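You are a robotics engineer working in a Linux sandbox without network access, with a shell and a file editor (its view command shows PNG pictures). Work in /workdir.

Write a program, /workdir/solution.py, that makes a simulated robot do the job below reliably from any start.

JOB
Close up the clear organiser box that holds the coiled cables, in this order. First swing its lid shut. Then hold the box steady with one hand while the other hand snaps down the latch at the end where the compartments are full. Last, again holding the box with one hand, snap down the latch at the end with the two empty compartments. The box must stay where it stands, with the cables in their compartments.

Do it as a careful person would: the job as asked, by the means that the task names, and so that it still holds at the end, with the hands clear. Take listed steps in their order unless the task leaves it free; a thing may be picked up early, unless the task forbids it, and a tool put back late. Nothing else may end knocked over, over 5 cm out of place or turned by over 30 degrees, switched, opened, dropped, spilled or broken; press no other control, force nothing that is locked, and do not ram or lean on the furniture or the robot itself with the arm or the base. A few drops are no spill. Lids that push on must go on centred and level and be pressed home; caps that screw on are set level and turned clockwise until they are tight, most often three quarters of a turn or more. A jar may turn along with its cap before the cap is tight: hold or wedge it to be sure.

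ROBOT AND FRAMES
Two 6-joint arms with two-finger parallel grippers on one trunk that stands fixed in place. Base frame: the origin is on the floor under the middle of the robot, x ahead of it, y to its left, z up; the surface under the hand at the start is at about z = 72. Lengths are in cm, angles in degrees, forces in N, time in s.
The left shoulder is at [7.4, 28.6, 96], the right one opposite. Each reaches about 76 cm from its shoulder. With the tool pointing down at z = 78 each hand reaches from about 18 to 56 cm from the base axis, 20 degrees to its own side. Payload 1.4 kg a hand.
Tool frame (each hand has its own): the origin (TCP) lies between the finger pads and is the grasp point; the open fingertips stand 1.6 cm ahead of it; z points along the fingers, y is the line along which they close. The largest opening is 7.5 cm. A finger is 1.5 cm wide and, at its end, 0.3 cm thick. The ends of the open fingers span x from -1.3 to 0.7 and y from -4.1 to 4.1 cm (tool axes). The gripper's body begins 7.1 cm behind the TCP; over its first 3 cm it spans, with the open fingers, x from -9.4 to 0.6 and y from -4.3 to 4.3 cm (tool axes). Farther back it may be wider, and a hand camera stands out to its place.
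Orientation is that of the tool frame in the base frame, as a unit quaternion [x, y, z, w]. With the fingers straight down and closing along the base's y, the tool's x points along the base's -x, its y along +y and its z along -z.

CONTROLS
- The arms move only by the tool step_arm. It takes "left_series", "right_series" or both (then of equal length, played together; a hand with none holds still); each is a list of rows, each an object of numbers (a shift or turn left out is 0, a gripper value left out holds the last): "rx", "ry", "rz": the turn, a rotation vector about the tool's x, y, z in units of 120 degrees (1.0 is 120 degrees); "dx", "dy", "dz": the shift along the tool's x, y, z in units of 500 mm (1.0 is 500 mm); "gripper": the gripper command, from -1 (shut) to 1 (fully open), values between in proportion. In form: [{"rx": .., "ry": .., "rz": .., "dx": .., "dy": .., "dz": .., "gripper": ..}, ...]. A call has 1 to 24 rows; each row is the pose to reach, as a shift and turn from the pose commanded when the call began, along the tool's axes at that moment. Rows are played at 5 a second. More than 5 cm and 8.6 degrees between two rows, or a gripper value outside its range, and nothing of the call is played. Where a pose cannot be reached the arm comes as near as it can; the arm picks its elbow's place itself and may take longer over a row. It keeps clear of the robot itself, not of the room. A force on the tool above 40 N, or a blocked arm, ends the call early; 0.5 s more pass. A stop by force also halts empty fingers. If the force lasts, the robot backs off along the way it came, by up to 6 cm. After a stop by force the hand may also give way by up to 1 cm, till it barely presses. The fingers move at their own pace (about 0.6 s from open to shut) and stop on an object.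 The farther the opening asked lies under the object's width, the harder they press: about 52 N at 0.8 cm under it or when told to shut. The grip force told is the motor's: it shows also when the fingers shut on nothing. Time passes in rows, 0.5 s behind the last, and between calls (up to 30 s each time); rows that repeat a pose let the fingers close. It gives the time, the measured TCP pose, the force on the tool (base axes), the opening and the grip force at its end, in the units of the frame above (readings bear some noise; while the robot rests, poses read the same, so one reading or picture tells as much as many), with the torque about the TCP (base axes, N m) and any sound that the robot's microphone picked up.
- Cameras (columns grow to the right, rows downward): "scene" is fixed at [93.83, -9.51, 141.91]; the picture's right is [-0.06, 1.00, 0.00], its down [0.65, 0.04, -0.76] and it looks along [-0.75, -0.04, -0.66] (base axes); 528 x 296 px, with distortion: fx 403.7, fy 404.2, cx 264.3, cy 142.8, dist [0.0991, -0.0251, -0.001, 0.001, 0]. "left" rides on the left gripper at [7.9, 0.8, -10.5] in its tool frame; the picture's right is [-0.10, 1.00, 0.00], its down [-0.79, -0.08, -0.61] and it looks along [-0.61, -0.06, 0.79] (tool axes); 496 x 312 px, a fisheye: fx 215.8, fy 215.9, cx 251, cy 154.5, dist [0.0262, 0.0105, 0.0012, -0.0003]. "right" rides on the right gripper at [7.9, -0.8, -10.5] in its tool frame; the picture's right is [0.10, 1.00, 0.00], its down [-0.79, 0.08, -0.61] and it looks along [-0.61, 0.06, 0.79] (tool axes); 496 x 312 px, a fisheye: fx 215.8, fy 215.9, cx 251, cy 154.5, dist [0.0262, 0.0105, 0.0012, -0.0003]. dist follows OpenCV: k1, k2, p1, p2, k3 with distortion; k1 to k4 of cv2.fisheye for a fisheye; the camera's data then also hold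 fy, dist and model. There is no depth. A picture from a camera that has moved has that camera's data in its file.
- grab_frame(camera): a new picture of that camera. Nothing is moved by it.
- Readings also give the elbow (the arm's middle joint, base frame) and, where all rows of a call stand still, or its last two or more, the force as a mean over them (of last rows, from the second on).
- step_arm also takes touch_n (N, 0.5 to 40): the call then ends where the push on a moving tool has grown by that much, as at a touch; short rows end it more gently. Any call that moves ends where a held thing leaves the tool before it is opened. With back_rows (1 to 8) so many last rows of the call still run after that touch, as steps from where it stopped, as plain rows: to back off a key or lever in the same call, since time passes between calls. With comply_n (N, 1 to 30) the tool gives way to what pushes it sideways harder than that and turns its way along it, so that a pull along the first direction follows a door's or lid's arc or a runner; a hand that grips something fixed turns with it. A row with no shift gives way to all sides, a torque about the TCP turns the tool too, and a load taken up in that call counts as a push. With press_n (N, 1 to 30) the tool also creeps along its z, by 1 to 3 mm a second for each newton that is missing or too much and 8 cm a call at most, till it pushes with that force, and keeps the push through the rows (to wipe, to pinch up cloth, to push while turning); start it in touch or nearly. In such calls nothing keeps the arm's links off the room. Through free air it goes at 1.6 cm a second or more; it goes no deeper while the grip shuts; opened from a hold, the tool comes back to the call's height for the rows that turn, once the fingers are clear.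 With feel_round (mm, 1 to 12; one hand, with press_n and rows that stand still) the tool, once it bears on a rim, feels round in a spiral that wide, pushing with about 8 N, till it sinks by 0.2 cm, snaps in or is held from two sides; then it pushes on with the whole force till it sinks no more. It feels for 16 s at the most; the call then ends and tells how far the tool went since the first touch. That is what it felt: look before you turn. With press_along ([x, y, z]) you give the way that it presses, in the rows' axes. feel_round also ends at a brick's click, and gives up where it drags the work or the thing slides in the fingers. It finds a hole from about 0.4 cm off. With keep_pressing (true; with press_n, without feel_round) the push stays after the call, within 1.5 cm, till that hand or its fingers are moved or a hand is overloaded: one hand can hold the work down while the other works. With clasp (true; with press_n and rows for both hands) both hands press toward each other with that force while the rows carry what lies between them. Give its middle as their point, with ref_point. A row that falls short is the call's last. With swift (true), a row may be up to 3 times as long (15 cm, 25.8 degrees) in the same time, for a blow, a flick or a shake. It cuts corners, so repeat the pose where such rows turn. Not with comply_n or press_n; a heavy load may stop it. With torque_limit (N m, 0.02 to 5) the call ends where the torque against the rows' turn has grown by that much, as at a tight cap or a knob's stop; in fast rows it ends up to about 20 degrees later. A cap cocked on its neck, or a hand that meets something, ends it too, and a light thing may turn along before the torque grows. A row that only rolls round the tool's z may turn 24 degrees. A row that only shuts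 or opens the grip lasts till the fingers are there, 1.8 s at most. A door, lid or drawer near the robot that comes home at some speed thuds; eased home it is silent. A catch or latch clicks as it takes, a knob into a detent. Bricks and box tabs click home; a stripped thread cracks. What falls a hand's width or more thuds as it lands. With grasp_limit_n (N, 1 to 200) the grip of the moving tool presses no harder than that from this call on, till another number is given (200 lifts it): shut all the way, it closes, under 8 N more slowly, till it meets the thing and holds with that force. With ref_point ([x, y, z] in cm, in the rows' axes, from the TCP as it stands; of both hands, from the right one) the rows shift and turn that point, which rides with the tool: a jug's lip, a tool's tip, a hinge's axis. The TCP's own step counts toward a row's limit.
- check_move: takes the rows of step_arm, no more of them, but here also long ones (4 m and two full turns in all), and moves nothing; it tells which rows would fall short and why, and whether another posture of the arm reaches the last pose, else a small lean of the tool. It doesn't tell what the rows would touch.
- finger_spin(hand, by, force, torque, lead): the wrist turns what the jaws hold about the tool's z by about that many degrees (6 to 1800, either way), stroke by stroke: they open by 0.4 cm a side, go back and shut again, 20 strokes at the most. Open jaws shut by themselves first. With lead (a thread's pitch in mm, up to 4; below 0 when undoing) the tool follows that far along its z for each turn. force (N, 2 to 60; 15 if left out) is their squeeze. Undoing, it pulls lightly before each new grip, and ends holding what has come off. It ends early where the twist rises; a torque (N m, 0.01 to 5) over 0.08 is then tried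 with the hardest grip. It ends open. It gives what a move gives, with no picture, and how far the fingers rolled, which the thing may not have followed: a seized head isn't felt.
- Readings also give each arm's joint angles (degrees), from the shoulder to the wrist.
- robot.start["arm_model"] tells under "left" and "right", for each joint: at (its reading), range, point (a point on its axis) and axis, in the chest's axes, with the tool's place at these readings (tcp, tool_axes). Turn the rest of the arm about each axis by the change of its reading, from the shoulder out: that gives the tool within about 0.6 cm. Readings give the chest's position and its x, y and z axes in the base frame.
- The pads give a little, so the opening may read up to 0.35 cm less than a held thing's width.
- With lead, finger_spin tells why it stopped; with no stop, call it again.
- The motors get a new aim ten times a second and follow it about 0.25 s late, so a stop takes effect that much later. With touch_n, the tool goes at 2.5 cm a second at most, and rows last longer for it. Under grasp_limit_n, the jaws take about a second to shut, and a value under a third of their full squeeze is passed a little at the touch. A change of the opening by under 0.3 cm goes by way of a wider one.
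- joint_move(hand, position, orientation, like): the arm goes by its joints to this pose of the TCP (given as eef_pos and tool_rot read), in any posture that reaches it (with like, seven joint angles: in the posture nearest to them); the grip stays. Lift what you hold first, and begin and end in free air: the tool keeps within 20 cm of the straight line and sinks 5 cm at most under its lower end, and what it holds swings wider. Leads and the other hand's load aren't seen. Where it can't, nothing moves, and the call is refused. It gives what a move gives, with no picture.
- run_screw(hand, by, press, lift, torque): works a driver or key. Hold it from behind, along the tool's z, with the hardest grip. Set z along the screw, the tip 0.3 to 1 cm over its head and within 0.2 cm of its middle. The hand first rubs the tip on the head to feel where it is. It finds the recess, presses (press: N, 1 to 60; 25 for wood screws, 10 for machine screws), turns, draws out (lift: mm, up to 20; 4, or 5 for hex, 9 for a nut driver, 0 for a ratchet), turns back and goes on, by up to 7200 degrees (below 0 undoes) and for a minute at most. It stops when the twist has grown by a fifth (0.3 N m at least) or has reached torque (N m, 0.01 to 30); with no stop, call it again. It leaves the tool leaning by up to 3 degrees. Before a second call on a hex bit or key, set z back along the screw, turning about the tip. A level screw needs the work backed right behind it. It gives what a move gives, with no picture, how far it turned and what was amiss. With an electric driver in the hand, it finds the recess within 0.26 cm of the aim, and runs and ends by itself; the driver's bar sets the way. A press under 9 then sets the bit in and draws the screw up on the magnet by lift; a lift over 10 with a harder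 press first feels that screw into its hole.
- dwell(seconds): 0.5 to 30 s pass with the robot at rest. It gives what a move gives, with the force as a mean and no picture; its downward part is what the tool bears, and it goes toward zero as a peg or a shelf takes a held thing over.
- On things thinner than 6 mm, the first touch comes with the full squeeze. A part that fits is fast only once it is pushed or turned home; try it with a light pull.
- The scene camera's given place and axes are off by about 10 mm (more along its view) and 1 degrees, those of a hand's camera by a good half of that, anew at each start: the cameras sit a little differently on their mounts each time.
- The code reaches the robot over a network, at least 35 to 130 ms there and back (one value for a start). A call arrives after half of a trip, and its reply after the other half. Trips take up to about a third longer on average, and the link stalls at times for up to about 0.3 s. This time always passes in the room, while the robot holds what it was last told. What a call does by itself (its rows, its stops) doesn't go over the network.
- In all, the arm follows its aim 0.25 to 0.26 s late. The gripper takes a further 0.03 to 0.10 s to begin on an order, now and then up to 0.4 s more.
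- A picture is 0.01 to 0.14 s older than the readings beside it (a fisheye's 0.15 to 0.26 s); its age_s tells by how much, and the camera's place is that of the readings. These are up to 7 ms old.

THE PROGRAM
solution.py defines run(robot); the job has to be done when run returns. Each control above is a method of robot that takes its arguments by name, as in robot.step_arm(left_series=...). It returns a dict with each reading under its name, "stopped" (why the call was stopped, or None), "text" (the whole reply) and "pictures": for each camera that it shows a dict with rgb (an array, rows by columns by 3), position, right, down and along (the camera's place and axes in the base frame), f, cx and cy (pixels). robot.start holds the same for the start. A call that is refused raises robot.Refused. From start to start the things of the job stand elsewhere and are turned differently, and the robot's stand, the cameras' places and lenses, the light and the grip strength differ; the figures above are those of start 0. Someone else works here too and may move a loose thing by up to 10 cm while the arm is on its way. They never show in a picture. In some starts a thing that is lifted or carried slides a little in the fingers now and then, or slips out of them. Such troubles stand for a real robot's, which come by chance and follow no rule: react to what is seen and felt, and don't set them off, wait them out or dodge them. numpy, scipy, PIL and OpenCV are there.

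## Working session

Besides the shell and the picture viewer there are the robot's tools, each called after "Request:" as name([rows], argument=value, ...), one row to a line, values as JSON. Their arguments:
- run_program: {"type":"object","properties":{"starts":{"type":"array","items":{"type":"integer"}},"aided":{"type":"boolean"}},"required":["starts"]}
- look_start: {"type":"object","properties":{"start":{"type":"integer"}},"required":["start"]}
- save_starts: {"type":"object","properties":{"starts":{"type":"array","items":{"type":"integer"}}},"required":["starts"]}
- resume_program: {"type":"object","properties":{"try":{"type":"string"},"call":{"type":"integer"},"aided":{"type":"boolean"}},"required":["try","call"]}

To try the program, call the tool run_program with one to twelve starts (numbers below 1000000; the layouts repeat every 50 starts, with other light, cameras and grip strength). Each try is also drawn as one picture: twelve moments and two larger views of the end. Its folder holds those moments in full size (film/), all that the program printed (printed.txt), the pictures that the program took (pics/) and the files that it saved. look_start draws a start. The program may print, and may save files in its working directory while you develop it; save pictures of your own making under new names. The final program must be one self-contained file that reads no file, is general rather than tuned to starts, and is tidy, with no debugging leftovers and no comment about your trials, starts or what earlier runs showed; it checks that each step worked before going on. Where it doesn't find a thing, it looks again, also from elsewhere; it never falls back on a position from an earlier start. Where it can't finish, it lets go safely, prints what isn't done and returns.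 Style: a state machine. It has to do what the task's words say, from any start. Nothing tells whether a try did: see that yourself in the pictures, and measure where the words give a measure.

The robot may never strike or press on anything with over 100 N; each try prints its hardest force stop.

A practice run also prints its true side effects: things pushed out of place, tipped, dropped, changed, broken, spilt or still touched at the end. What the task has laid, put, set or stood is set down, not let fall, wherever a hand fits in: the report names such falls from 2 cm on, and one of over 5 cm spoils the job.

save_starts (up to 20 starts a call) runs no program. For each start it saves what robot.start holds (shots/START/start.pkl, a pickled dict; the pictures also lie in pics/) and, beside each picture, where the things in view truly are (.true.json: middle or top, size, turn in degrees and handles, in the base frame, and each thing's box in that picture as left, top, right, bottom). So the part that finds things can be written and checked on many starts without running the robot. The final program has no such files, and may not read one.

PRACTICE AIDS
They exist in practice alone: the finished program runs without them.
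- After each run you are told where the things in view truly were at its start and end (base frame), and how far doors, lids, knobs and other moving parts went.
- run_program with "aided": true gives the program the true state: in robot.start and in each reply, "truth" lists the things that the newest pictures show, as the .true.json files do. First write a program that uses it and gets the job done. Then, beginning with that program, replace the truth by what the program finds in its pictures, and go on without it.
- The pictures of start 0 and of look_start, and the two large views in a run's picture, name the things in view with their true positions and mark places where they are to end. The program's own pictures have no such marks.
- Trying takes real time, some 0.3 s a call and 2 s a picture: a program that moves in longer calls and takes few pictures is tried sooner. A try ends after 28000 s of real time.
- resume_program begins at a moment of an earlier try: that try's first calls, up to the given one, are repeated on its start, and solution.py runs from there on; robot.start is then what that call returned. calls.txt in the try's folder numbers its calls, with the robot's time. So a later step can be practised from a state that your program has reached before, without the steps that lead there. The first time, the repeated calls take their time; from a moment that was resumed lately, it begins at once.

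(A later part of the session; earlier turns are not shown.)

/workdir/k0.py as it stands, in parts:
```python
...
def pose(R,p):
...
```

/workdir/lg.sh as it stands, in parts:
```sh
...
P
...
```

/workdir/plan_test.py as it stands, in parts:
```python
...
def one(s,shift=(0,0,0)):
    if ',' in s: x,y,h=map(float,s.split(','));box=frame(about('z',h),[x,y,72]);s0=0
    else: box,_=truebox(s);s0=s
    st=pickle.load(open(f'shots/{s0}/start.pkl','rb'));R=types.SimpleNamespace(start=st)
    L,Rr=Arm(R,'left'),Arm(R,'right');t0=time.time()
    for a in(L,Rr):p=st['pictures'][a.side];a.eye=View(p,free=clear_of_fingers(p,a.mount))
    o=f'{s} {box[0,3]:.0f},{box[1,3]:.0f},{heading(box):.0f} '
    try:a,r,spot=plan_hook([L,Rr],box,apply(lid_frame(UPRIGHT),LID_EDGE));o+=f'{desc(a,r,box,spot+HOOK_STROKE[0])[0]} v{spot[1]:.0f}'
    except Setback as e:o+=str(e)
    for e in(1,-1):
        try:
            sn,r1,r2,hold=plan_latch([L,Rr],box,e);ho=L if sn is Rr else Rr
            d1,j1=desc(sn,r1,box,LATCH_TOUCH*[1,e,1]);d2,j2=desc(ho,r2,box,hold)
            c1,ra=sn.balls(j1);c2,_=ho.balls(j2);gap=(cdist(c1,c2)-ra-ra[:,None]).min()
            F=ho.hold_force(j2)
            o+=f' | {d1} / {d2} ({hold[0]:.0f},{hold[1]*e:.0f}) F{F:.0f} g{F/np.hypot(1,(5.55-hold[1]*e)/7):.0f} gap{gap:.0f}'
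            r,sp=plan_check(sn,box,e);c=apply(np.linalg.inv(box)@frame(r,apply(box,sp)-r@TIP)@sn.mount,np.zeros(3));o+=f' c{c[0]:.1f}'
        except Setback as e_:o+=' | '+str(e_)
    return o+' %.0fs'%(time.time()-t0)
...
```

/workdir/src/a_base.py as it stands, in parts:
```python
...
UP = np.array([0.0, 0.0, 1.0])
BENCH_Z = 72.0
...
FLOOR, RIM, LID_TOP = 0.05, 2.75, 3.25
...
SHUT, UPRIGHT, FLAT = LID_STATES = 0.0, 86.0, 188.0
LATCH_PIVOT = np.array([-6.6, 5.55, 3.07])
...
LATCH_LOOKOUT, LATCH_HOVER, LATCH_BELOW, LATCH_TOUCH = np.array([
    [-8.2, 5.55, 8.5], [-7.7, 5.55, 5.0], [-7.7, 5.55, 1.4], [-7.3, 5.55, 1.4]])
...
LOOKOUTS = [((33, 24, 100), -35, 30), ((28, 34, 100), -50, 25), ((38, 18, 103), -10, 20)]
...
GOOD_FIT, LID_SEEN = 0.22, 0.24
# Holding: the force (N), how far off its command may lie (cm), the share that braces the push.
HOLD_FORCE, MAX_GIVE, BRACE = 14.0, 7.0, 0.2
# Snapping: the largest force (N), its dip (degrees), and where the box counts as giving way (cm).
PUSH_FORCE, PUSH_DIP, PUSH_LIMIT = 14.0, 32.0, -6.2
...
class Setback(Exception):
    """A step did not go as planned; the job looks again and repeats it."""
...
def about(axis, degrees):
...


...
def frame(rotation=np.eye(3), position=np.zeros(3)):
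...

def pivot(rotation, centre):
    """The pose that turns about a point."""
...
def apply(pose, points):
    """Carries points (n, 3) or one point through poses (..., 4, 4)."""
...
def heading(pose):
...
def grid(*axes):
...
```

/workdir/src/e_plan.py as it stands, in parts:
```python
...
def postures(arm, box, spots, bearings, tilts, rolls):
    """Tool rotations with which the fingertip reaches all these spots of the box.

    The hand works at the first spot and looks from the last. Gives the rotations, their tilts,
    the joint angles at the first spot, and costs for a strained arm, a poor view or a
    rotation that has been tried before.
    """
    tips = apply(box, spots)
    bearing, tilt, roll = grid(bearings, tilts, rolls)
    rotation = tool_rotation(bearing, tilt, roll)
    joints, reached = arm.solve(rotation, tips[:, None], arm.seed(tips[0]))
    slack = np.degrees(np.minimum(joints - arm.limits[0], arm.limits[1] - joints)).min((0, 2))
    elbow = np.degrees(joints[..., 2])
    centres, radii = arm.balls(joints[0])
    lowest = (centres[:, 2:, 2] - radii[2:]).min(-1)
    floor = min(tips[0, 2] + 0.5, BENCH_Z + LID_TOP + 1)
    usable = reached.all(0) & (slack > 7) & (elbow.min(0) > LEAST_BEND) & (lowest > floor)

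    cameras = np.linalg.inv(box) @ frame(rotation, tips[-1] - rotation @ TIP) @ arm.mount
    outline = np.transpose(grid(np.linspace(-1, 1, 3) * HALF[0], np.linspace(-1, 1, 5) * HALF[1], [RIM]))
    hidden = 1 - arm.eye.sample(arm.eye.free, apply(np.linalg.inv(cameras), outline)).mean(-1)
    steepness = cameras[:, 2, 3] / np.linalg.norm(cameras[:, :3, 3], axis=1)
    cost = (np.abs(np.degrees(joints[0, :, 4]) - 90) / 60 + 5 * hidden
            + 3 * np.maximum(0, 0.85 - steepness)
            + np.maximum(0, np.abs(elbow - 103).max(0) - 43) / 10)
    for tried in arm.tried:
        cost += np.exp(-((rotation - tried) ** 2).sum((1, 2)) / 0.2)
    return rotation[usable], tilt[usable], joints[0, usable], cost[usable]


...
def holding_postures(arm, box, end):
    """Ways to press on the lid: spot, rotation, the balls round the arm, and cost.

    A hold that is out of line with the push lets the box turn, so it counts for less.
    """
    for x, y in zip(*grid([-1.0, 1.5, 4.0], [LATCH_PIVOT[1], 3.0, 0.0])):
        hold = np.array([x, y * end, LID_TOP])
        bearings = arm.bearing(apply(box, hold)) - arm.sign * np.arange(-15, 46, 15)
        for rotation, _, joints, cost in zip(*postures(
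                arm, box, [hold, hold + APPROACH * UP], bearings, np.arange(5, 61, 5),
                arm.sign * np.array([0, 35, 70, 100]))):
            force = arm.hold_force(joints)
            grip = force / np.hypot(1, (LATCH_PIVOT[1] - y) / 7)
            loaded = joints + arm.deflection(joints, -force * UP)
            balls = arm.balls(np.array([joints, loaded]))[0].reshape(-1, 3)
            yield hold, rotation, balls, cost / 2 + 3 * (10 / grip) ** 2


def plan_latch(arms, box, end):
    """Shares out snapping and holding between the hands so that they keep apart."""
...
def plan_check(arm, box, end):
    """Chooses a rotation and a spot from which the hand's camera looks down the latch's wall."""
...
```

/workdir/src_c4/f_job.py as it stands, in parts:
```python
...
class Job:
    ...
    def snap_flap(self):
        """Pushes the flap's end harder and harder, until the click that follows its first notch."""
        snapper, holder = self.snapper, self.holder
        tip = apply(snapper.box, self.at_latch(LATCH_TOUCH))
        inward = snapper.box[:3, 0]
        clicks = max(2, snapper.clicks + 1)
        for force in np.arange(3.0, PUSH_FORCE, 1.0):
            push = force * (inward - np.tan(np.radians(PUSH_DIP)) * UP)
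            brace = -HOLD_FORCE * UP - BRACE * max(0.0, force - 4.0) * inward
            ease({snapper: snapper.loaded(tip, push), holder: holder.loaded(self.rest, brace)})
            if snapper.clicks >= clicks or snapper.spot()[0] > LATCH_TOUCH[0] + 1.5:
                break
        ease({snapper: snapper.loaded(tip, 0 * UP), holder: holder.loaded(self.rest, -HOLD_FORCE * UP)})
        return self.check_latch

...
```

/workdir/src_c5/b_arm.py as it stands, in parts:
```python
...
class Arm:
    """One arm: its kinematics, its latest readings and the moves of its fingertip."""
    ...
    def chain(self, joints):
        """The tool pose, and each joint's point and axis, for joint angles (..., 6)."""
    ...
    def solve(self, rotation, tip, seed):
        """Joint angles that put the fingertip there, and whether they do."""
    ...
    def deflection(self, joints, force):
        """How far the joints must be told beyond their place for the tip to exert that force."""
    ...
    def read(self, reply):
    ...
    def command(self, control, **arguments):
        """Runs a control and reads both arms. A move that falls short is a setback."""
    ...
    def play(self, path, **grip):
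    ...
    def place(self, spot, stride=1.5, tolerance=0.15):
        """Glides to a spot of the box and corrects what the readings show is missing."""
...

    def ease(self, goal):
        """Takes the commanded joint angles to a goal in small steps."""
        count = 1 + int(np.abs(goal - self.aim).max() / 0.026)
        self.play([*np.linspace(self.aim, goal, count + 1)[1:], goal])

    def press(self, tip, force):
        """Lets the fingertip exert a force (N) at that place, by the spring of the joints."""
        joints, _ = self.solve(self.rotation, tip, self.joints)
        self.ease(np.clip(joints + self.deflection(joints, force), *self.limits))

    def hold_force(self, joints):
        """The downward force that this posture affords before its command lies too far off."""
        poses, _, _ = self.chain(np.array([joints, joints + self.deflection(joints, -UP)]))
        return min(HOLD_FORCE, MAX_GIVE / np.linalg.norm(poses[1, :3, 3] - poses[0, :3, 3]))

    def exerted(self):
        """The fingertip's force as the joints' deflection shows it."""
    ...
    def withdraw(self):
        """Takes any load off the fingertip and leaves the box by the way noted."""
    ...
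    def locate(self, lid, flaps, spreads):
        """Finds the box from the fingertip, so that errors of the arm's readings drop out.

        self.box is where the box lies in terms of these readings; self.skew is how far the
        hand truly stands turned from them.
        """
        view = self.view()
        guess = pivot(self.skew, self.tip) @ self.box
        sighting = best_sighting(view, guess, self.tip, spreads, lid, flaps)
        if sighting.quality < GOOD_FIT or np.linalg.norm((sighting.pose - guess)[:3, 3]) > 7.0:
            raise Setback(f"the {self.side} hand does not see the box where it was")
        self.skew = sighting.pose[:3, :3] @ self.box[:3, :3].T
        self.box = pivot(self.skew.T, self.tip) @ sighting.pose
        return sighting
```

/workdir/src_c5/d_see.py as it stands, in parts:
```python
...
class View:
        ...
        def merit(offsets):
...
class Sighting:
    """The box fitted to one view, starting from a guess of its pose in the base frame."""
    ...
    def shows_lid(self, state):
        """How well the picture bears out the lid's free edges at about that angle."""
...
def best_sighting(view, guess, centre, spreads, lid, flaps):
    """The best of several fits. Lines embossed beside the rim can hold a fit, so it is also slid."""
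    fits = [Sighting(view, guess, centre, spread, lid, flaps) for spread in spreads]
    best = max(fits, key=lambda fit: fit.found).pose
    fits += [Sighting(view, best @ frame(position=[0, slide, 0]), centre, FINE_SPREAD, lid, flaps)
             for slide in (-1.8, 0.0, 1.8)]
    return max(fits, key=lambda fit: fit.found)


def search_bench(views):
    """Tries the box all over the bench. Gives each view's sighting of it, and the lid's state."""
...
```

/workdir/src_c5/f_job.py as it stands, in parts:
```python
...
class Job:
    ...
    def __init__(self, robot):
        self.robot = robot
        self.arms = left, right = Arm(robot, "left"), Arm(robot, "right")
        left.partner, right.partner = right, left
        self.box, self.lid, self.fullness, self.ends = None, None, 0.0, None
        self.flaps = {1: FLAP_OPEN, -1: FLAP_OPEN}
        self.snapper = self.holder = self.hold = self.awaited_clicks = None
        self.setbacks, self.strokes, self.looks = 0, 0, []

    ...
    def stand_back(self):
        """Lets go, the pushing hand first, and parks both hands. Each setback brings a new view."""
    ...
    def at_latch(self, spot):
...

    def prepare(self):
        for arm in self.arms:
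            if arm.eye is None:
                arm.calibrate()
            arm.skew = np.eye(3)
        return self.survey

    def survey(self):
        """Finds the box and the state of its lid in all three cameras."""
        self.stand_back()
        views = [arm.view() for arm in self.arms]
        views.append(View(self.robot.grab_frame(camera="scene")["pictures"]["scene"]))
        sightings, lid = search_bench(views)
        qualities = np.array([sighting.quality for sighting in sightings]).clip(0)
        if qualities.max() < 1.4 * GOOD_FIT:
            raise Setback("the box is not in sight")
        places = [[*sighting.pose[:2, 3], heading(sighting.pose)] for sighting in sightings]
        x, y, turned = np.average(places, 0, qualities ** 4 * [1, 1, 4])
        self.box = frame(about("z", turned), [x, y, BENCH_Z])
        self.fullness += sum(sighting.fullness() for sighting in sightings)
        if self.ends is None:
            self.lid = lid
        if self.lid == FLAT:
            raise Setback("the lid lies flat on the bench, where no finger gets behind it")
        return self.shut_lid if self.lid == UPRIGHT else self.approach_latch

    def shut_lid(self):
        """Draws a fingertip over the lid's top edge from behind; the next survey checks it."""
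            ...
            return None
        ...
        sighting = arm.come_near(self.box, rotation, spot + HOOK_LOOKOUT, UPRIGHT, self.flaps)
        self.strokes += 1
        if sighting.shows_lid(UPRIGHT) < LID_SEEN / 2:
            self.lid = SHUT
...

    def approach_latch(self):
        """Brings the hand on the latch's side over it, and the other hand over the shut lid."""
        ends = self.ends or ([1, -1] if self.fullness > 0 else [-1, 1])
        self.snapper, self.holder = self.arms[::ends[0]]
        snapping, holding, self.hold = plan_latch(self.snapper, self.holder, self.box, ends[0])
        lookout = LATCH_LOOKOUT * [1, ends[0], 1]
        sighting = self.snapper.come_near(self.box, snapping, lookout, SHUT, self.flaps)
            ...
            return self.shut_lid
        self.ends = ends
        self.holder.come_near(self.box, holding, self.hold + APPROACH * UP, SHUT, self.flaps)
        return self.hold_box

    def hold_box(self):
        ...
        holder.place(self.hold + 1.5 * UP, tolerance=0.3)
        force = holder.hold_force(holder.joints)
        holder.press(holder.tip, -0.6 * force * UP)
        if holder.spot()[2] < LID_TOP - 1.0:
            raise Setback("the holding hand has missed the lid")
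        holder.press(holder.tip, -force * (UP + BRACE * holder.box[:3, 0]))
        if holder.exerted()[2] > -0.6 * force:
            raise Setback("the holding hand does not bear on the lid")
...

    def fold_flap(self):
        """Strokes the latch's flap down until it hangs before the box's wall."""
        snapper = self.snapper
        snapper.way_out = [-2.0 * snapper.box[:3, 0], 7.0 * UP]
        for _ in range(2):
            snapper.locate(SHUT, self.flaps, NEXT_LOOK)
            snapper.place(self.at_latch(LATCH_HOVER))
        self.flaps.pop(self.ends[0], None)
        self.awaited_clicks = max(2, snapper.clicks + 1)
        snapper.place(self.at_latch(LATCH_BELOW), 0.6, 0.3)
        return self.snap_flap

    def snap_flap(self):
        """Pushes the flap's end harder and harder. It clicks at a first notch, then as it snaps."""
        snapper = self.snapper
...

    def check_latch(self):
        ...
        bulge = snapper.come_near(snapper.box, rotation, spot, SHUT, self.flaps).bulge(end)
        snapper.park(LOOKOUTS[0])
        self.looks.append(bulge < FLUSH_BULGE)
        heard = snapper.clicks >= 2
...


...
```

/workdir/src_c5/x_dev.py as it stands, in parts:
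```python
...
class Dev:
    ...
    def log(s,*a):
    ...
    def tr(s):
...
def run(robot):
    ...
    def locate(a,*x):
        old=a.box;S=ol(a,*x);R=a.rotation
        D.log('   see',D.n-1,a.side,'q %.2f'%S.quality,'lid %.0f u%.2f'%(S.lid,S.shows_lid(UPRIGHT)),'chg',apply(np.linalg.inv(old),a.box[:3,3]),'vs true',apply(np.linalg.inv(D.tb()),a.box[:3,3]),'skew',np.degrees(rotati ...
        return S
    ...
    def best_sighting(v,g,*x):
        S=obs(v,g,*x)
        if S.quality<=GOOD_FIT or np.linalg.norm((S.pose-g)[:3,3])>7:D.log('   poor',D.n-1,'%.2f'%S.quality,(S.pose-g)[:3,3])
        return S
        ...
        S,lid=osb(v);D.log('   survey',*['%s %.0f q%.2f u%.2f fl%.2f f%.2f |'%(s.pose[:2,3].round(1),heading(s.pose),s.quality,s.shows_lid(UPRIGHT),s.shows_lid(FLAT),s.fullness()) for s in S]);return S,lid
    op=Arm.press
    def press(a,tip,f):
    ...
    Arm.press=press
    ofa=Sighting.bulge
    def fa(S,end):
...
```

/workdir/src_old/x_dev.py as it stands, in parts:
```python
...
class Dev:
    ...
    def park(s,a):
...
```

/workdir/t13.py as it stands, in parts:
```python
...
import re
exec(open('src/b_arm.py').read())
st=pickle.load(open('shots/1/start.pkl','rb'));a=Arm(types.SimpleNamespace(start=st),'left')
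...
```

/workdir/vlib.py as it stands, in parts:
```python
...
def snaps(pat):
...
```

```bash
cd /workdir; python - <<'E'
import glob,re
for f in sorted(glob.glob('runs/01[5-9]*/log.txt')+glob.glob('runs/020*/log.txt')):
    prev=None;first=None
    for l in open(f):
        l=re.sub(' +',' ',l.strip())
        if l.startswith('== fold_flap'):first=l[l.rindex('['):];prev=None
        m=re.match(r'press (\w+) ([\d.]+) \[([^\]]*)\] (d\[[^\]]*\] \S+) \[([^\]]*)\] \[([^\]]*)\] hold \[([^\]]*)\] \[([^\]]*)\]',l)
        if m:
            a=float(m[3].split(',')[1 if float(m[5].split()[1])>0 else 2])
            if a<5 and prev and prev[0]>5: print(f[5:-8],'start',first,'| before:',prev[1][2],prev[1][5],'|',prev[1][6],'| hold',prev[1][8],m[4])
            prev=(a,m)
E
sh lg.sh 020 full | sed -n '/start17/,/start19/p' | grep -A16 "see 19" | cut -c1-170
```

```text
018_start0 start [-7.73 5.54 1.22] | before: 3.0 -7.36 5.74 1.29 |  4.49 -0.81 -3.77 | hold  -0.18 -0.06 -13.22 d[0. 0.] 0
018_start0 start [-7.63 -5.59 1.2 ] | before: 3.0 -7.44 -5.68 1.08 |  4.88 0.11 -3.8  | hold -0.23 0.04 -6.81 d[0. 0.] 0
018_start7 start [-7.7 -5.76 1.15] | before: 5.0 -6.72 -6.16 1.02 |  3.76 0.03 -1.75 | hold  -0.36 0.06 -13.21 d[ 0.56 -0.15] 2
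019_start14 start [-7.76 5.48 1.36] | before: 5.0 -7.08 6.13 1.07 |  4.46 -0.19 -2.6  | hold  -2.25 0.08 -11.42 d[-0.05 -0.09] -2
019_start14 start [-7.5 -5.62 1.59] | before: 8.0 -7.14 -5.87 1.08 |  5.11 0.04 -1.95 | hold  -1.7 -0.42 -12.1  d[-0.27 -0.08] -1
019_start7 start [-7.73 5.51 1.32] | before: 6.0 -7.44 5.59 1.22 |  5.04 -0.07 -2.26 | hold  -2.59 -0.51 -12.43 d[-0.22 0.04] 0
019_start7 start [-7.72 -5.74 1.26] | before: 4.0 -7.26 -6.09 1.16 |  3.94 0.47 -2.81 | hold  -2.54 0.03 -14.4  d[-0.1 -0.03] 0
020_start1 start [-7.89 5.52 1.27] | before: 3.0 -7.68 5.57 1.3  |  3.28 -0.04 -2.57 | hold -0.89 -0.16 -5.87 d[-0.03 0.51] 0
020_start1 start [-7.66 -5.89 0.94] | before: 4.0 -7.37 -6.13 0.83 |  3.68 -0.11 -1.88 | hold  -2.41 0.09 -13.9  d[-0.13 0.48] 0
020_start15 start [-7.67 5.64 1.35] | before: 6.0 -6.51 6.28 1.3  |  3.93 0.42 -1.65 | hold -1.92 0.08 -8.44 d[ 0.31 -0.08] -5
020_start15 start [-7.61 -5.6 1.56] | before: 4.0 -7.38 -5.7 1.34 |  3.99 0.24 -2.44 | hold  -1.78 -0.32 -10.74 d[ 0.09 -0.07] -5
020_start32 start [-7.55 5.51 1.44] | before: 7.0 -7.03 5.48 1.52 |  5.8 -0.09 -2.83 | hold -1.33 -1.92 -5.57 d[ 1.51 -0.24] -5
 see 19 right q 0.37 lid -0 u0.01 chg [-0.1 -0.03 0.04] vs true [-0. 0.13 0.12] skew [3.5 0.2 0.7] tilt 45
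 step_arm 147.9 None ['heard: click']
== fold_flap 148.8 [-0.0, 0.0, 16.0] d[-0.1 -0.03] 0 [-7.62 -5.47 1.52]
 press right 1.0 [-0.0, 0.0, 15.9] d[-0.1 -0.03] 0 [-7.4 -5.67 1.53] [ 2.3 1.24 -2.87] hold [0.28 3.2 3.49] [-1.22 0.04 -5.44]
 press right 2.0 [-0.0, 0.0, 15.6] d[-0.1 -0.03] 0 [-7.35 -5.71 1.53] [ 3.32 1.46 -3.67] hold [0.28 3.2 3.49] [-1.22 0.04 -5.44]
 press right 3.0 [-0.0, 0.0, 15.6] d[-0.1 -0.03] 0 [-7.29 -5.93 1.36] [ 3.7 1.13 -3.35] hold [0.28 3.2 3.49] [-1.22 0.04 -5.44]
 press right 4.0 [-0.0, 0.0, 15.3] d[-0.1 -0.03] 0 [-7.22 -6.06 1.32] [ 4.54 1.22 -3.7 ] hold [0.29 3.2 3.5 ] [-1.19 0.02 -5.57]
 press right 5.0 [-0.0, 0.0, 15.4] d[ 0.12 -0.06] 2 [-6.85 -6.54 1.16] [ 3.84 0.66 -2.44] hold [0.3 3.2 3.51] [-1.15 0.01 -5.58]
 press right 6.0 [-0.0, 0.0, 15.3] d[ 0.32 -0.01] 3 [-6.59 -6.84 1.14] [ 4.56 1.22 -3.45] hold [0.3 3.2 3.51] [-1.15 0.01 -5.58]
 press right 7.0 [-0.0, 0.0, 15.7] d[ 0.44 -0.07] 4 [-6.23 -7.24 0.97] [ 3.51 0.43 -1.84] hold [0.31 3.21 3.51] [-1.13 -0. -5.58]
 press right 8.0 [-0.0, 0.0, 15.7] d[ 0.63 -0.02] 5 [-5.83 -7.61 0.96] [ 3.27 0.29 -1.12] hold [0.31 3.21 3.51] [-1.43 0.1 -5.43]
== snap_flap 156.5 [-0.0, 0.0, 15.7] d[ 0.63 -0.02] 5
 see 20 right q 0.37 lid -0 u0.02 chg [ 1.11 -0.88 0.03] vs true [ 0.37 -0.81 0.16] skew [3.7 0.2 5.6] tilt 60
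 BULGE 0.70 cam [ -9.14 -15.99 18.5 ] [-0.0, 0.0, 16.0] d[ 0.53 -0.04] 5
!! the latch is not surely snapped; it stands out 0.7 cm
== check_latch 173.2 [-0.0, 0.0, 16.0] d[ 0.53 -0.04] 5 {1: 0.0} 1
== prepare 173.2 [-0.0, 0.0, 16.0] d[ 0.53 -0.04] 5
```

```bash
cd /workdir; grep -n -i -B3 -A12 "brace" src_c4/f_job.py | head -80; for r in runs/*/log.txt; do grep -H -B3 "blocked" $r | cut -c1-200 | tr -s ' ' | tail -4; done | tail -24
```

```text
150-        clicks = max(2, snapper.clicks + 1)
151-        for force in np.arange(3.0, PUSH_FORCE, 1.0):
152-            push = force * (inward - np.tan(np.radians(PUSH_DIP)) * UP)
153:            brace = -HOLD_FORCE * UP - BRACE * max(0.0, force - 4.0) * inward
154:            ease({snapper: snapper.loaded(tip, push), holder: holder.loaded(self.rest, brace)})
155-            if snapper.clicks >= clicks or snapper.spot()[0] > LATCH_TOUCH[0] + 1.5:
156-                break
157-        ease({snapper: snapper.loaded(tip, 0 * UP), holder: holder.loaded(self.rest, -HOLD_FORCE * UP)})
158-        return self.check_latch
159-
160-    def check_latch(self):
161-        """Lets go. The latch counts as snapped on two proofs: its second click, its flush look."""
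162-        snapper, end = self.snapper, self.ends[0]
163-        snapper.withdraw()
164-        self.holder.withdraw()
165-        self.holder.park(LOOKOUTS[0])
166-        others = {-end: self.flaps[-end]}
--
173-        self.flaps[self.ends.pop(0)], self.proofs = 0.0, 0
174-        return self.approach_latch if self.ends else None
175-
176:BRACE=0.5
177-def run(robot):
178-    Job(robot).run()
runs/016_start0/log.txt-t1 read [ 0.87 -0.11 -1.25] box [0. 0.] 0 F [-2.48 -0.19 10.2 ] ex [ -9.43 0.07 -10.07] dq [-0.1 3.5 -0.1 -6.8 -0.5 0.2] 
runs/016_start0/log.txt-t2 read [ 0.99 0.23 -1.25] box [0. 0.] 0 F [-2.77 -0.75 9.7 ] ex [ -8.03 0.57 -10.94] dq [-0.2 3.8 -0.6 -6.7 0.5 0.3] 
runs/016_start0/log.txt: step_arm 242.2 stopped in row 2 (left hand): the arm was blocked (hand on something outside); the commanded pose is now the measured one []
runs/016_start0/log.txt:!! the left arm was stopped: stopped in row 2 (left hand): the arm was blocked (hand on something outside); the commanded pose is now the measured one
runs/017_start1/log.txt-12 read [-0.4 0. -0.45] box [0.32 0. ] F [ 1.5 -0.2 11. ] ex [ -0.6 0.1 -10.7] dq [ 0.3 -1.1 2.9] lag 8.4 15
runs/017_start1/log.txt-14 read [-0.46 -0.06 -0.54] box [ 0.22 -0.03] F [ 0.6 -0.6 10.3] ex [ -0.4 0.1 -12.5] dq [ 0.4 -1.3 3.4] lag 9.8 18
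runs/017_start1/log.txt-16 read [-0.55 -0.07 -0.61] box [ 0.22 -0.03] F [ 2. 0.4 13.3] ex [ -0.6 0.1 -14.4] dq [ 0.4 -1.1 3.3] lag 11.1 20
runs/017_start1/log.txt: step_arm 74.3 stopped in row 3 (left hand): the arm was blocked (hand on something outside); the commanded pose is now the measured one []
```

```bash
cd /workdir; for r in runs/01[4-7]*/log.txt; do grep -H -B2 "blocked" $r | cut -c1-220 | tr -s ' ' | sed 's/stopped in row/row/; s/the arm was blocked.*//' | head -9; done | head -50; grep -h "lag" runs/017*/log.txt | tr -s ' ' | cut -c1-150 | head -50
```

```text
runs/016_start0/log.txt-r3 read [ 2.19 1.24 -1.01] box [2.41 1.46] 1 F [-0.12 -0.57 12.2 ] ex [-8.28 -0.66 -9.79] dq [-1.4 4.9 -5.7 -1.6 -0.5 -0.6] 
runs/016_start0/log.txt-r4 read [ 2.16 1.23 -1.07] box [2.41 1.46] 1 F [-6.09 0.14 12.9 ] ex [-9.51 -0.65 -9.46] dq [-1.4 4.9 -5.7 -1.5 -0.7 -0.5] 
runs/016_start0/log.txt: step_arm 100.7 row 2 (left hand): 
runs/016_start0/log.txt:!! the left arm was stopped: row 2 (left hand): 
--
runs/016_start0/log.txt-t1 read [ 0.87 -0.11 -1.25] box [0. 0.] 0 F [-2.48 -0.19 10.2 ] ex [ -9.43 0.07 -10.07] dq [-0.1 3.5 -0.1 -6.8 -0.5 0.2] 
runs/016_start0/log.txt-t2 read [ 0.99 0.23 -1.25] box [0. 0.] 0 F [-2.77 -0.75 9.7 ] ex [ -8.03 0.57 -10.94] dq [-0.2 3.8 -0.6 -6.7 0.5 0.3] 
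runs/016_start0/log.txt: step_arm 242.2 row 2 (left hand): 
runs/016_start0/log.txt:!! the left arm was stopped: row 2 (left hand): 
runs/017_start1/log.txt-8 read [-0.32 0.09 -0.27] box [0. 0.] F [-1.3 0.3 7.6] ex [-0. -0.1 -7.8] dq [ 0.2 -0.4 1.3] lag 7.5 12
runs/017_start1/log.txt-10 read [-0.39 0.09 -0.37] box [0. 0.] F [0.2 0.5 8.5] ex [ 0.4 -0.1 -10. ] dq [ 0.3 -0.7 1.8] lag 9.4 15
runs/017_start1/log.txt: step_arm 20.8 row 3 (right hand): 
--
runs/017_start1/log.txt-12 read [-0.27 0.32 -0.44] box [0. 0.] F [-5.4 -0.8 12.7] ex [ -0.5 -0.3 -11.2] dq [ 0.5 -0.4 1. ] lag 10.2 15
runs/017_start1/log.txt-14 read [-0.32 0.26 -0.54] box [0. 0.] F [-0.4 -0.1 15.1] ex [ -0.7 -0.3 -13. ] dq [ 0.5 -0.4 1. ] lag 11.8 18
runs/017_start1/log.txt: step_arm 37.9 row 2 (right hand): 
--
runs/017_start1/log.txt-6 read [-0.17 0.14 -0.21] box [0. 0.] F [0.3 0.6 5.6] ex [ 0.2 -0.2 -6. ] dq [ 0.1 -0.6 1.6] lag 6.4 10
2 read [-0.16 0.04 -0.01] box [0. 0.] F [-3.4 0.7 1.4] ex [ 0.1 -0.1 -2.2] dq [-0. -0.4 1. ] lag 1.9 3
4 read [-0.21 0.03 -0.09] box [0. 0.] F [ 3. -0.7 3.7] ex [-0.3 -0.1 -3.8] dq [-0. -0.1 0.8] lag 3.8 6
6 read [-0.26 0.03 -0.18] box [0. 0.] F [0.9 0.2 5.8] ex [-0. -0.1 -5.9] dq [ 0.1 -0.3 1.1] lag 5.7 9
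8 read [-0.32 0.09 -0.27] box [0. 0.] F [-1.3 0.3 7.6] ex [-0. -0.1 -7.8] dq [ 0.2 -0.4 1.3] lag 7.5 12
10 read [-0.39 0.09 -0.37] box [0. 0.] F [0.2 0.5 8.5] ex [ 0.4 -0.1 -10. ] dq [ 0.3 -0.7 1.8] lag 9.4 15
2 read [-0.06 0.05 -0.03] box [0. 0.] F [-4.3 -0.3 2.2] ex [-0.9 -0.2 -1.5] dq [ 0. -0.1 0.3] lag 1.8 3
4 read [-0.1 0.08 -0.13] box [0. 0.] F [-5.8 0.2 3.5] ex [-0.8 -0.1 -3.4] dq [ 0.1 -0.2 0.5] lag 3.5 5
6 read [-0.14 0.09 -0.19] box [0. 0.] F [-4.8 0.7 5.1] ex [-0.1 -0.1 -5.7] dq [ 0.3 -0.5 0.9] lag 5.2 8
8 read [-0.17 0.21 -0.25] box [0. 0.] F [ 1.2 -0.6 7.2] ex [-0.4 -0.2 -7.5] dq [ 0.3 -0.4 0.8] lag 6.9 10
10 read [-0.19 0.28 -0.36] box [0. 0.] F [-0.3 -0.1 10.9] ex [-0.7 -0.2 -9.2] dq [ 0.4 -0.5 0.8] lag 8.6 13
12 read [-0.27 0.32 -0.44] box [0. 0.] F [-5.4 -0.8 12.7] ex [ -0.5 -0.3 -11.2] dq [ 0.5 -0.4 1. ] lag 10.2 15
14 read [-0.32 0.26 -0.54] box [0. 0.] F [-0.4 -0.1 15.1] ex [ -0.7 -0.3 -13. ] dq [ 0.5 -0.4 1. ] lag 11.8 18
2 read [-0.05 0.09 -0. ] box [0. 0.] F [-1.9 0.9 2.1] ex [-0.1 -0.1 -2.1] dq [-0. -0.4 1. ] lag 2.2 4
4 read [-0.11 0.08 -0.13] box [0. 0.] F [-1.4 0.4 3.4] ex [-0. -0.1 -3.9] dq [ 0.1 -0.6 1.3] lag 4.3 7
6 read [-0.17 0.14 -0.21] box [0. 0.] F [0.3 0.6 5.6] ex [ 0.2 -0.2 -6. ] dq [ 0.1 -0.6 1.6] lag 6.4 10
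8 read [-0.24 0.19 -0.3 ] box [0. 0.] F [1.8 0.7 7.4] ex [ 0.1 -0.2 -7.9] dq [ 0.1 -0.5 1.6] lag 8.5 14
2 read [-0.03 0.01 -0.01] box [0.32 0. ] F [-1.3 0.5 1.7] ex [-0.2 -0. -2. ] dq [-0.1 -0.9 1.8] lag 1.5 3
4 read [-0.09 0.03 -0.07] box [0.32 0. ] F [-1.1 0.6 1.5] ex [ 0.1 0. -4. ] dq [-0. -1.1 2.3] lag 2.9 5
6 read [-0.17 -0.04 -0.15] box [0.32 0. ] F [-0.6 -0.4 4.2] ex [ 0.2 0. -5.9] dq [ 0. -1.1 2.6] lag 4.3 8
8 read [-0.22 -0.03 -0.22] box [0.32 0. ] F [0.6 0.6 6.4] ex [ 0.1 0.1 -7.6] dq [ 0.1 -1.2 2.8] lag 5.7 10
10 read [-0.31 -0.08 -0.34] box [0.32 0. ] F [1.3 0.9 8.7] ex [-0.1 0.1 -9.2] dq [ 0.2 -1.2 3. ] lag 7.1 13
12 read [-0.4 0. -0.45] box [0.32 0. ] F [ 1.5 -0.2 11. ] ex [ -0.6 0.1 -10.7] dq [ 0.3 -1.1 2.9] lag 8.4 15
14 read [-0.46 -0.06 -0.54] box [ 0.22 -0.03] F [ 0.6 -0.6 10.3] ex [ -0.4 0.1 -12.5] dq [ 0.4 -1.3 3.4] lag 9.8 18
16 read [-0.55 -0.07 -0.61] box [ 0.22 -0.03] F [ 2. 0.4 13.3] ex [ -0.6 0.1 -14.4] dq [ 0.4 -1.1 3.3] lag 11.1 20
2 read [-0.02 0.05 0.05] box [0. 0.] F [-2.6 0.6 2.8] ex [ 0. -0. -2.2] dq [ 0. -0.1 0.2] lag 0.7 1
4 read [-0.03 0.07 -0. ] box [0. 0.] F [-0.1 0.4 2.9] ex [-0. -0. -3.9] dq [ 0.1 -0.1 0.2] lag 1.4 2
6 read [-0.02 0.02 -0.05] box [0. 0.] F [3.1 0.4 5.6] ex [-0.1 -0. -5.7] dq [ 0.1 -0.1 0.1] lag 2.0 3
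8 read [-0.06 0.01 -0.11] box [0. 0.] F [ 1.8 -0. 7.5] ex [-0.2 -0. -7.4] dq [ 0.1 0.1 -0.1] lag 2.6 4
10 read [-0.07 -0.02 -0.16] box [0. 0.] F [ 3. -0.3 9.5] ex [-0.1 0. -9.3] dq [ 0.2 -0. 0. ] lag 3.3 5
12 read [-0.08 0.08 -0.19] box [0. 0.] F [-0.6 -0.3 10.7] ex [ -0.2 0. -11.2] dq [ 0.3 0. -0. ] lag 4.0 5
14 read [-0.11 0.06 -0.26] box [0. 0.] F [-2.6 -0.8 12. ] ex [ -0.2 -0. -13. ] dq [ 0.4 -0. 0. ] lag 4.6 6
16 read [-0.09 0.03 -0.3 ] box [0. 0.] F [ 3.8 0.1 14.7] ex [ -0.2 0. -14.9] dq [ 0.5 -0.1 -0. ] lag 5.2 7
18 read [-0.11 0. -0.35] box [0. 0.] F [ 3.3 -0.4 15.7] ex [ -0.4 0. -16.4] dq [ 0.3 0.3 -0.4] lag 5.9 8
20 read [-0.14 0.01 -0.39] box [0. 0.] F [ 4.1 0.4 17. ] ex [ -0.5 0. -18.2] dq [ 0.3 0.4 -0.5] lag 6.5 9
```

```bash
cd /workdir; python - <<'E'
def sub(p,*pairs):
    s=open(p).read()
    for a,b in pairs:
        assert s.count(a)==1,(p,a,s.count(a))
        s=s.replace(a,b)
    open(p,'w').write(s)
sub('src/a_base.py',("HOLD_FORCE, MAX_GIVE, BRACE = 14.0, 7.0, 0.2","HOLD_FORCE, MAX_GIVE, BRACE = 12.0, 8.2, 0.45"))
sub('src/d_see.py',('''    fits = [Sighting(view, guess, centre, spread, lid, flaps) for spread in spreads]
    best = max(fits, key=lambda fit: fit.found).pose
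''','''    def merit(fit):
        moved = apply(guess @ np.linalg.inv(fit.pose), centre) - centre
        return fit.found - 1.5 * np.linalg.norm(moved[:2])

    fits = [Sighting(view, guess, centre, spread, lid, flaps) for spread in spreads]
    best = max(fits, key=merit).pose
'''),("    return max(fits, key=lambda fit: fit.found)\n\n\ndef search","    return max(fits, key=merit)\n\n\ndef search"))
sub('src/b_arm.py',('''    def ease(self, goal):
        """Takes the commanded joint angles to a goal in small steps."""
        count = 1 + int(np.abs(goal - self.aim).max() / 0.026)
        self.play([*np.linspace(self.aim, goal, count + 1)[1:], goal])

    def press(self, tip, force):
        """Lets the fingertip exert a force (N) at that place, by the spring of the joints."""
        joints, _ = self.solve(self.rotation, tip, self.joints)
        self.ease(np.clip(joints + self.deflection(joints, force), *self.limits))

    def hold_force(self, joints):
        """The downward force that this posture affords before its command lies too far off."""
        poses, _, _ = self.chain(np.array([joints, joints + self.deflection(joints, -UP)]))
        return min(HOLD_FORCE, MAX_GIVE / np.linalg.norm(poses[1, :3, 3] - poses[0, :3, 3]))
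''','''    def ease(self, *goals):
        """Takes the commanded joint angles of this arm, or of both, to goals in small steps."""
        moves = list(zip((self, self.partner), goals))
        count = 1 + int(max(np.abs(goal - arm.aim).max() for arm, goal in moves) / 0.026)
        rows = {}
        for arm, goal in moves:
            rows.update(arm.rows([*np.linspace(arm.aim, goal, count + 1)[1:], goal]))
        self.command("step_arm", **rows)

    def loaded(self, tip, force):
        """The command under which the joints' spring exerts a force (N) at that place."""
        joints, _ = self.solve(self.rotation, tip, self.joints)
        return np.clip(joints + self.deflection(joints, force), *self.limits)

    def hold_force(self, joints, box):
        """The braced downward force that a posture affords before its command lies too far off."""
        loaded = joints + self.deflection(joints, -UP - BRACE * box[:3, 0])
        give = np.linalg.norm((self.chain(loaded)[0] - self.chain(joints)[0])[:3, 3])
        return min(HOLD_FORCE, MAX_GIVE / give)
'''),('''        if sighting.quality < GOOD_FIT or np.linalg.norm((sighting.pose - guess)[:3, 3]) > 7.0:
            raise Setback(f"the {self.side} hand does not see the box where it was")
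        self.skew = sighting.pose[:3, :3] @ self.box[:3, :3].T
        self.box = pivot(self.skew.T, self.tip) @ sighting.pose
        return sighting
''','''        skew = sighting.pose[:3, :3] @ self.box[:3, :3].T
        box = pivot(skew.T, self.tip) @ sighting.pose
        if sighting.quality < GOOD_FIT or np.linalg.norm((box - self.box)[:3, 3]) > 7.0:
            raise Setback(f"the {self.side} hand does not see the box where it was")
        self.skew, self.box = skew, box
        return sighting
'''))
sub('src/e_plan.py',("force = arm.hold_force(joints)","force = arm.hold_force(joints, box)"),
("arm.deflection(joints, -force * UP)","arm.deflection(joints, -force * (UP + BRACE * box[:3, 0]))"),
("grid([-1.0, 1.5, 4.0], [LATCH","grid([-3.0, -0.5, 2.0, 4.0], [LATCH"),
("np.hypot(1, (LATCH_PIVOT[1] - y) / 7)","np.hypot(1, (LATCH_PIVOT[1] - y) / 6)"),
("3 * (10 / grip) ** 2","3 * (9 / grip) ** 2"))
sub('plan_test.py',("hold_force(j2)","hold_force(j2,box)"),("(5.55-hold[1]*e)/7","(5.55-hold[1]*e)/6"))
E
export OMP_NUM_THREADS=1 OPENBLAS_NUM_THREADS=1; python plan_test.py 0 1 3 7 14 15 16 17 19 37 70,-4,-15 66,8,-15 62,0,30 40,-15,30
```

```text
0 47,-15,-15 R b31 t30 r-90 e92 v0 | L b-30 t30 r-105 e105 / R b47 t10 r0 e71 (4,0) F12 g9 gap8 c-7.8 | L b-10 t35 r120 e70 / R b56 t5 r0 e74 (4,6) F12 g12 gap8 c-7.3 17s
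1 48,16,-15 L b-3 t30 r90 e86 v0 | R b50 t50 r-90 e64 / L b-11 t5 r35 e63 (4,6) F12 g12 gap9 c-7.2 | R b20 t30 r-120 e65 / L b-7 t5 r35 e68 (2,3) F12 g11 gap5 c-7.2 12s
3 54,2,-15 R b60 t40 r-90 e61 v0 | L b-30 t30 r-105 e109 / R b96 t45 r-70 e64 (2,6) F6 g6 gap5 c-7.4 | L b-30 t35 r-120 e114 / R b87 t40 r0 e67 (4,6) F8 g8 gap8 c-6.7 12s
7 41,9,-15 R b57 t30 r-90 e74 v0 | R b30 t45 r-90 e77 / L b-53 t5 r0 e78 (4,6) F12 g12 gap10 c-8.1 | L b-30 t30 r-120 e148 / R b56 t15 r-0 e71 (4,6) F12 g12 gap6 c-6.6 14s
14 54,-4,30 L b-60 t40 r90 e65 v0 | R b10 t30 r120 e118 / L b-104 t35 r0 e67 (4,6) F9 g9 gap8 c-7.1 | R b30 t30 r105 e95 / L b-112 t45 r70 e65 (-0,6) F7 g7 gap5 c-7.4 12s
15 55,0,30 L b-71 t35 r90 e61 v0 | R b0 t30 r105 e110 / L b-70 t25 r-0 e65 (4,6) F9 g9 gap6 c-7.9 | R b30 t30 r105 e90 / L b-107 t50 r70 e72 (2,6) F6 g6 gap7 c-7.4 12s
16 62,1,-15 R b41 t60 r-90 e58 v0 | L b-30 t30 r-105 e82 / R b93 t60 r-70 e57 (-0,6) F6 g6 gap5 c-7.3 | L b-30 t30 r-120 e83 / R b86 t45 r0 e56 (-0,6) F7 g7 gap4 c-6.5 9s
17 61,-4,-15 R b37 t50 r-90 e60 v0 | L b-30 t30 r-105 e81 / R b86 t45 r-70 e62 (2,3) F6 g6 gap6 c-7.5 | L b-30 t35 r-120 e84 / R b80 t45 r-0 e65 (2,6) F7 g7 gap6 c-7.7 9s
19 68,-4,-15 R b29 t55 r-90 e57 v-8 | L b-30 t35 r-105 e61 / R b85 t60 r-70 e56 (-0,3) F6 g5 gap6 c-6.5 | L b-20 t35 r-105 e60 / R b77 t60 r-70 e64 (4,6) F6 g6 gap6 c-7.8 8s
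37 60,4,-15 L b-25 t50 r90 e59 v0 | L b-30 t30 r-105 e94 / R b96 t60 r-70 e61 (-0,6) F6 g6 gap5 c-7.4 | L b-30 t30 r-120 e96 / R b89 t45 r0 e63 (-0,6) F8 g8 gap4 c-8.0 10s
70,-4,-15 70,-4,-15 R b29 t65 r-90 e59 v-8 | L b-30 t45 r-105 e62 / R b86 t60 r-70 e54 (-3,3) F6 g5 gap5 c-7.8 | L b-10 t40 r-105 e61 / R b77 t60 r-70 e60 (2,6) F6 g6 gap4 c-7.8 8s
66,8,-15 66,8,-15 L b-20 t60 r90 e51 v0 | L b-30 t30 r-105 e70 / R b81 t60 r-70 e53 (-3,3) F5 g5 gap2 c-7.2 | L b-10 t30 r-105 e86 / R b88 t60 r-70 e55 (2,6) F6 g6 gap4 c-7.8 8s
62,0,30 62,0,30 L b-54 t50 r90 e55 v0 | R b20 t30 r120 e85 / L b-99 t45 r0 e58 (2,6) F8 g8 gap7 c-7.9 | R b30 t30 r105 e59 / L b-106 t60 r70 e57 (-0,6) F6 g6 gap6 c-7.2 9s
40,-15,30 40,-15,30 R b-5 t30 r-90 e107 v0 | R b10 t30 r120 e161 / L b-63 t20 r0 e70 (4,6) F12 g12 gap6 c-6.6 | R b30 t30 r105 e133 / L b-111 t30 r70 e70 (2,3) F8 g7 gap6 c-7.4 12s
```

```bash
cd /workdir; cat > sub.py <<'E'
def sub(p,*pairs):
    s=open(p).read()
    for a,b in pairs:
        assert s.count(a)==1,(p,a,s.count(a))
        s=s.replace(a,b)
    open(p,'w').write(s)
E
python - <<'E'
from sub import sub
sub('src/a_base.py',("12.0, 8.2, 0.45","12.0, 8.4, 0.55"))
sub('src/e_plan.py',("floor = min(tips[0, 2] + 0.5, BENCH_Z + LID_TOP + 1)","floor = min(tips[0, 2], BENCH_Z + LID_TOP) + 1.0"))
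sub('src/f_job.py',
("""        self.snapper = self.holder = self.hold = self.awaited_clicks = None
""","""        self.snapper = self.holder = self.hold = self.rest = self.awaited_clicks = None
        self.seen_close = False
"""),
("""    def prepare(self):
""","""    def plan_is_off(self, arm):
        \"\"\"Takes over the box's place from a hand's close look; tells if that needs a new plan.\"\"\"
        shift = (arm.box - self.box)[:3, 3] * [1, 1, 0]
        off = np.linalg.norm(shift) > 2.0 and not self.seen_close
        self.box, self.seen_close = frame(position=shift) @ self.box, True
        if off:
            arm.tried.pop()
            self.stand_back()
        return off

    def prepare(self):
"""),
("""        self.box = frame(about("z", turned), [x, y, BENCH_Z])
""","""        self.box, self.seen_close = frame(about("z", turned), [x, y, BENCH_Z]), False
"""),
("""        self.strokes += 1
        if sighting.shows_lid(UPRIGHT) < LID_SEEN / 2:""","""        if self.plan_is_off(arm):
            return self.shut_lid
        self.strokes += 1
        if sighting.shows_lid(UPRIGHT) < LID_SEEN / 2:"""),
("""        self.snapper, self.holder = self.arms[::ends[0]]
        snapping, holding, self.hold = plan_latch(self.snapper, self.holder, self.box, ends[0])
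""","""        self.snapper, snapping, holding, self.hold = plan_latch(self.arms, self.box, ends[0])
        self.holder = self.snapper.partner
"""),
("""        self.ends = ends
""","""        self.ends = ends
        if self.plan_is_off(self.snapper):
            return self.approach_latch
"""),
("Brings the hand on the latch's side over it,","Brings one hand over the latch,"),
("""        force = holder.hold_force(holder.joints)
        holder.press(holder.tip, -0.6 * force * UP)
        if holder.spot()[2] < LID_TOP - 1.0:
            raise Setback("the holding hand has missed the lid")
        holder.press(holder.tip, -force * (UP + BRACE * holder.box[:3, 0]))
""","""        force = holder.hold_force(holder.joints, holder.box)
        holder.ease(holder.loaded(holder.tip, -0.6 * force * UP))
        if holder.spot()[2] < LID_TOP - 1.0:
            raise Setback("the holding hand has missed the lid")
        self.rest = holder.tip
        holder.ease(holder.loaded(self.rest, -force * UP))
"""),
("""        snapper = self.snapper
        tip = apply(snapper.box, self.at_latch(LATCH_TOUCH))
        way = snapper.box[:3, 0] - np.tan(np.radians(PUSH_DIP)) * UP
        for force in np.arange(1.0, PUSH_FORCE):
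            if snapper.clicks >= self.awaited_clicks or snapper.spot()[0] > PUSH_LIMIT:
                break
            snapper.press(tip, force * way)
""","""        snapper, holder = self.snapper, self.holder
        tip, inward = apply(snapper.box, self.at_latch(LATCH_TOUCH)), self.box[:3, 0]
        way = inward - np.tan(np.radians(PUSH_DIP)) * UP
        down, unbraced = holder.hold_force(holder.joints, self.box), holder.aim
        for force in np.arange(1.0, PUSH_FORCE):
            if snapper.clicks >= self.awaited_clicks or snapper.spot()[0] > PUSH_LIMIT:
                break
            brace = min(BRACE * down, 0.7 * force) * inward
            snapper.ease(snapper.loaded(tip, force * way), holder.loaded(self.rest, -down * UP - brace))
        snapper.ease(snapper.joints, unbraced)
"""),
("Pushes the flap's end harder and harder. It clicks at a first notch, then as it snaps.","Pushes the flap ever harder while the holder braces. It clicks at a notch, then home."),
("""        self.holder.withdraw()
        self.holder.park(LOOKOUTS[0])
        rotation, spot = plan_check(snapper, snapper.box, end)
""","""        self.holder.withdraw()
        self.holder.park(LOOKOUTS[0])
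        rotation, spot = plan_check(snapper, snapper.box, end)
"""),
("""        snapper.park(LOOKOUTS[0])
        self.looks""","""        self.plan_is_off(snapper)
        snapper.park(LOOKOUTS[0])
        self.looks"""))
s=open('src/x_dev.py').read()
a=s.index("    op=Arm.press");b=s.index("    ofa=Sighting.bulge")
s=s[:a]+'''    op=Arm.ease
    def ease(a,*g):
        op(a,*g);R=J.box[:3,:3]
        D.log('     press',a.side,D.tr(),a.spot(),a.exerted()@R,*(['hold',J.holder.spot(),J.holder.exerted()@R] if len(g)>1 else []))
    Arm.ease=ease
'''+s[b:]
s=s.replace("""{heading(b)-heading(s.b0):.0f}\"""","""{heading(b)-heading(s.b0):.0f} p{s.plugs()}\"
    def plugs(s):
        o=[]
        for k in('back left coiled white cable','back middle coiled white cable','front left coiled white cable'):
            t=s.truth.get(k+' small plug')
            if t:o.append('%.0f'%((t['yaw']-s.p0.setdefault(k,t['yaw'])+180)%360-180))
        return ','.join(o)""").replace("s.n=0;","s.n=0;s.p0={};")
s=s.replace("if S.quality<=GOOD_FIT or np.linalg.norm((S.pose-g)[:3,3])>7:","if S.quality<=GOOD_FIT or np.linalg.norm(apply(g@np.linalg.inv(S.pose),x[0])-x[0])>7:")
s=s.replace("'tilt %.0f'%np.degrees(np.arccos(-R[2,2])))","'tilt %.0f'%np.degrees(np.arccos(-R[2,2])),'e%.0f'%np.degrees(a.joints[2]))")
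open('src/x_dev.py','w').write(s)
E
sh build.sh x_dev.py; export OMP_NUM_THREADS=1 OPENBLAS_NUM_THREADS=1; python plan_test.py 3 15 16 17 19 37 70,-4,-15 66,8,-15
```

```text
3 54,2,-15 R b60 t40 r-90 e61 v0 | L b-30 t30 r-105 e109 / R b96 t45 r-70 e64 (2,6) F6 g6 gap5 c-7.4 | L b-30 t35 r-120 e114 / R b87 t40 r0 e67 (4,6) F8 g8 gap8 c-6.7 13s
15 55,0,30 L b-71 t35 r90 e61 v0 | R b0 t30 r105 e110 / L b-100 t40 r0 e77 (4,6) F8 g8 gap8 c-7.9 | R b30 t30 r105 e90 / L b-107 t50 r70 e72 (2,6) F6 g6 gap7 c-7.4 11s
16 62,1,-15 R b41 t60 r-90 e58 v0 | L b-30 t30 r-105 e82 / R b91 t55 r-70 e62 (-0,3) F6 g5 gap5 c-7.3 | L b-10 t30 r-105 e87 / R b83 t55 r-70 e74 (4,6) F6 g6 gap5 c-6.5 9s
17 61,-4,-15 R b37 t50 r-90 e60 v0 | L b-30 t30 r-105 e81 / R b86 t45 r-70 e62 (2,3) F6 g5 gap6 c-7.5 | L b-30 t35 r-120 e84 / R b81 t40 r0 e68 (-0,6) F7 g7 gap4 c-7.7 9s
19 68,-4,-15 R b29 t55 r-90 e57 v-8 | L b-30 t35 r-105 e61 / R b85 t55 r-70 e50 (-0,3) F6 g5 gap5 c-6.5 | L b-20 t35 r-105 e60 / R b78 t55 r-70 e68 (2,6) F6 g6 gap4 c-7.8 8s
37 60,4,-15 L b-25 t50 r90 e59 v0 | L b-30 t30 r-105 e94 / R b96 t55 r-70 e56 (-0,6) F6 g6 gap5 c-7.4 | L b-10 t30 r-105 e100 / R b86 t55 r-70 e79 (4,6) F6 g6 gap5 c-8.0 10s
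70,-4,-15 70,-4,-15 R b29 t65 r-90 e59 v-8 | L b-30 t45 r-105 e62 / R b72 t55 r-70 e53 (-3,6) F5 g5 gap2 c-7.8 | L b-10 t45 r-105 e68 / R b79 t55 r-70 e66 (-0,6) F6 g6 gap2 c-7.8 9s
66,8,-15 66,8,-15 L b-20 t60 r90 e51 v0 | L b-30 t30 r-105 e70 / R b79 t50 r-70 e53 (-3,0) F5 g4 gap2 c-7.2 | L b-10 t30 r-105 e86 / R b89 t55 r-70 e60 (-0,6) F6 g6 gap2 c-7.8 9s
```

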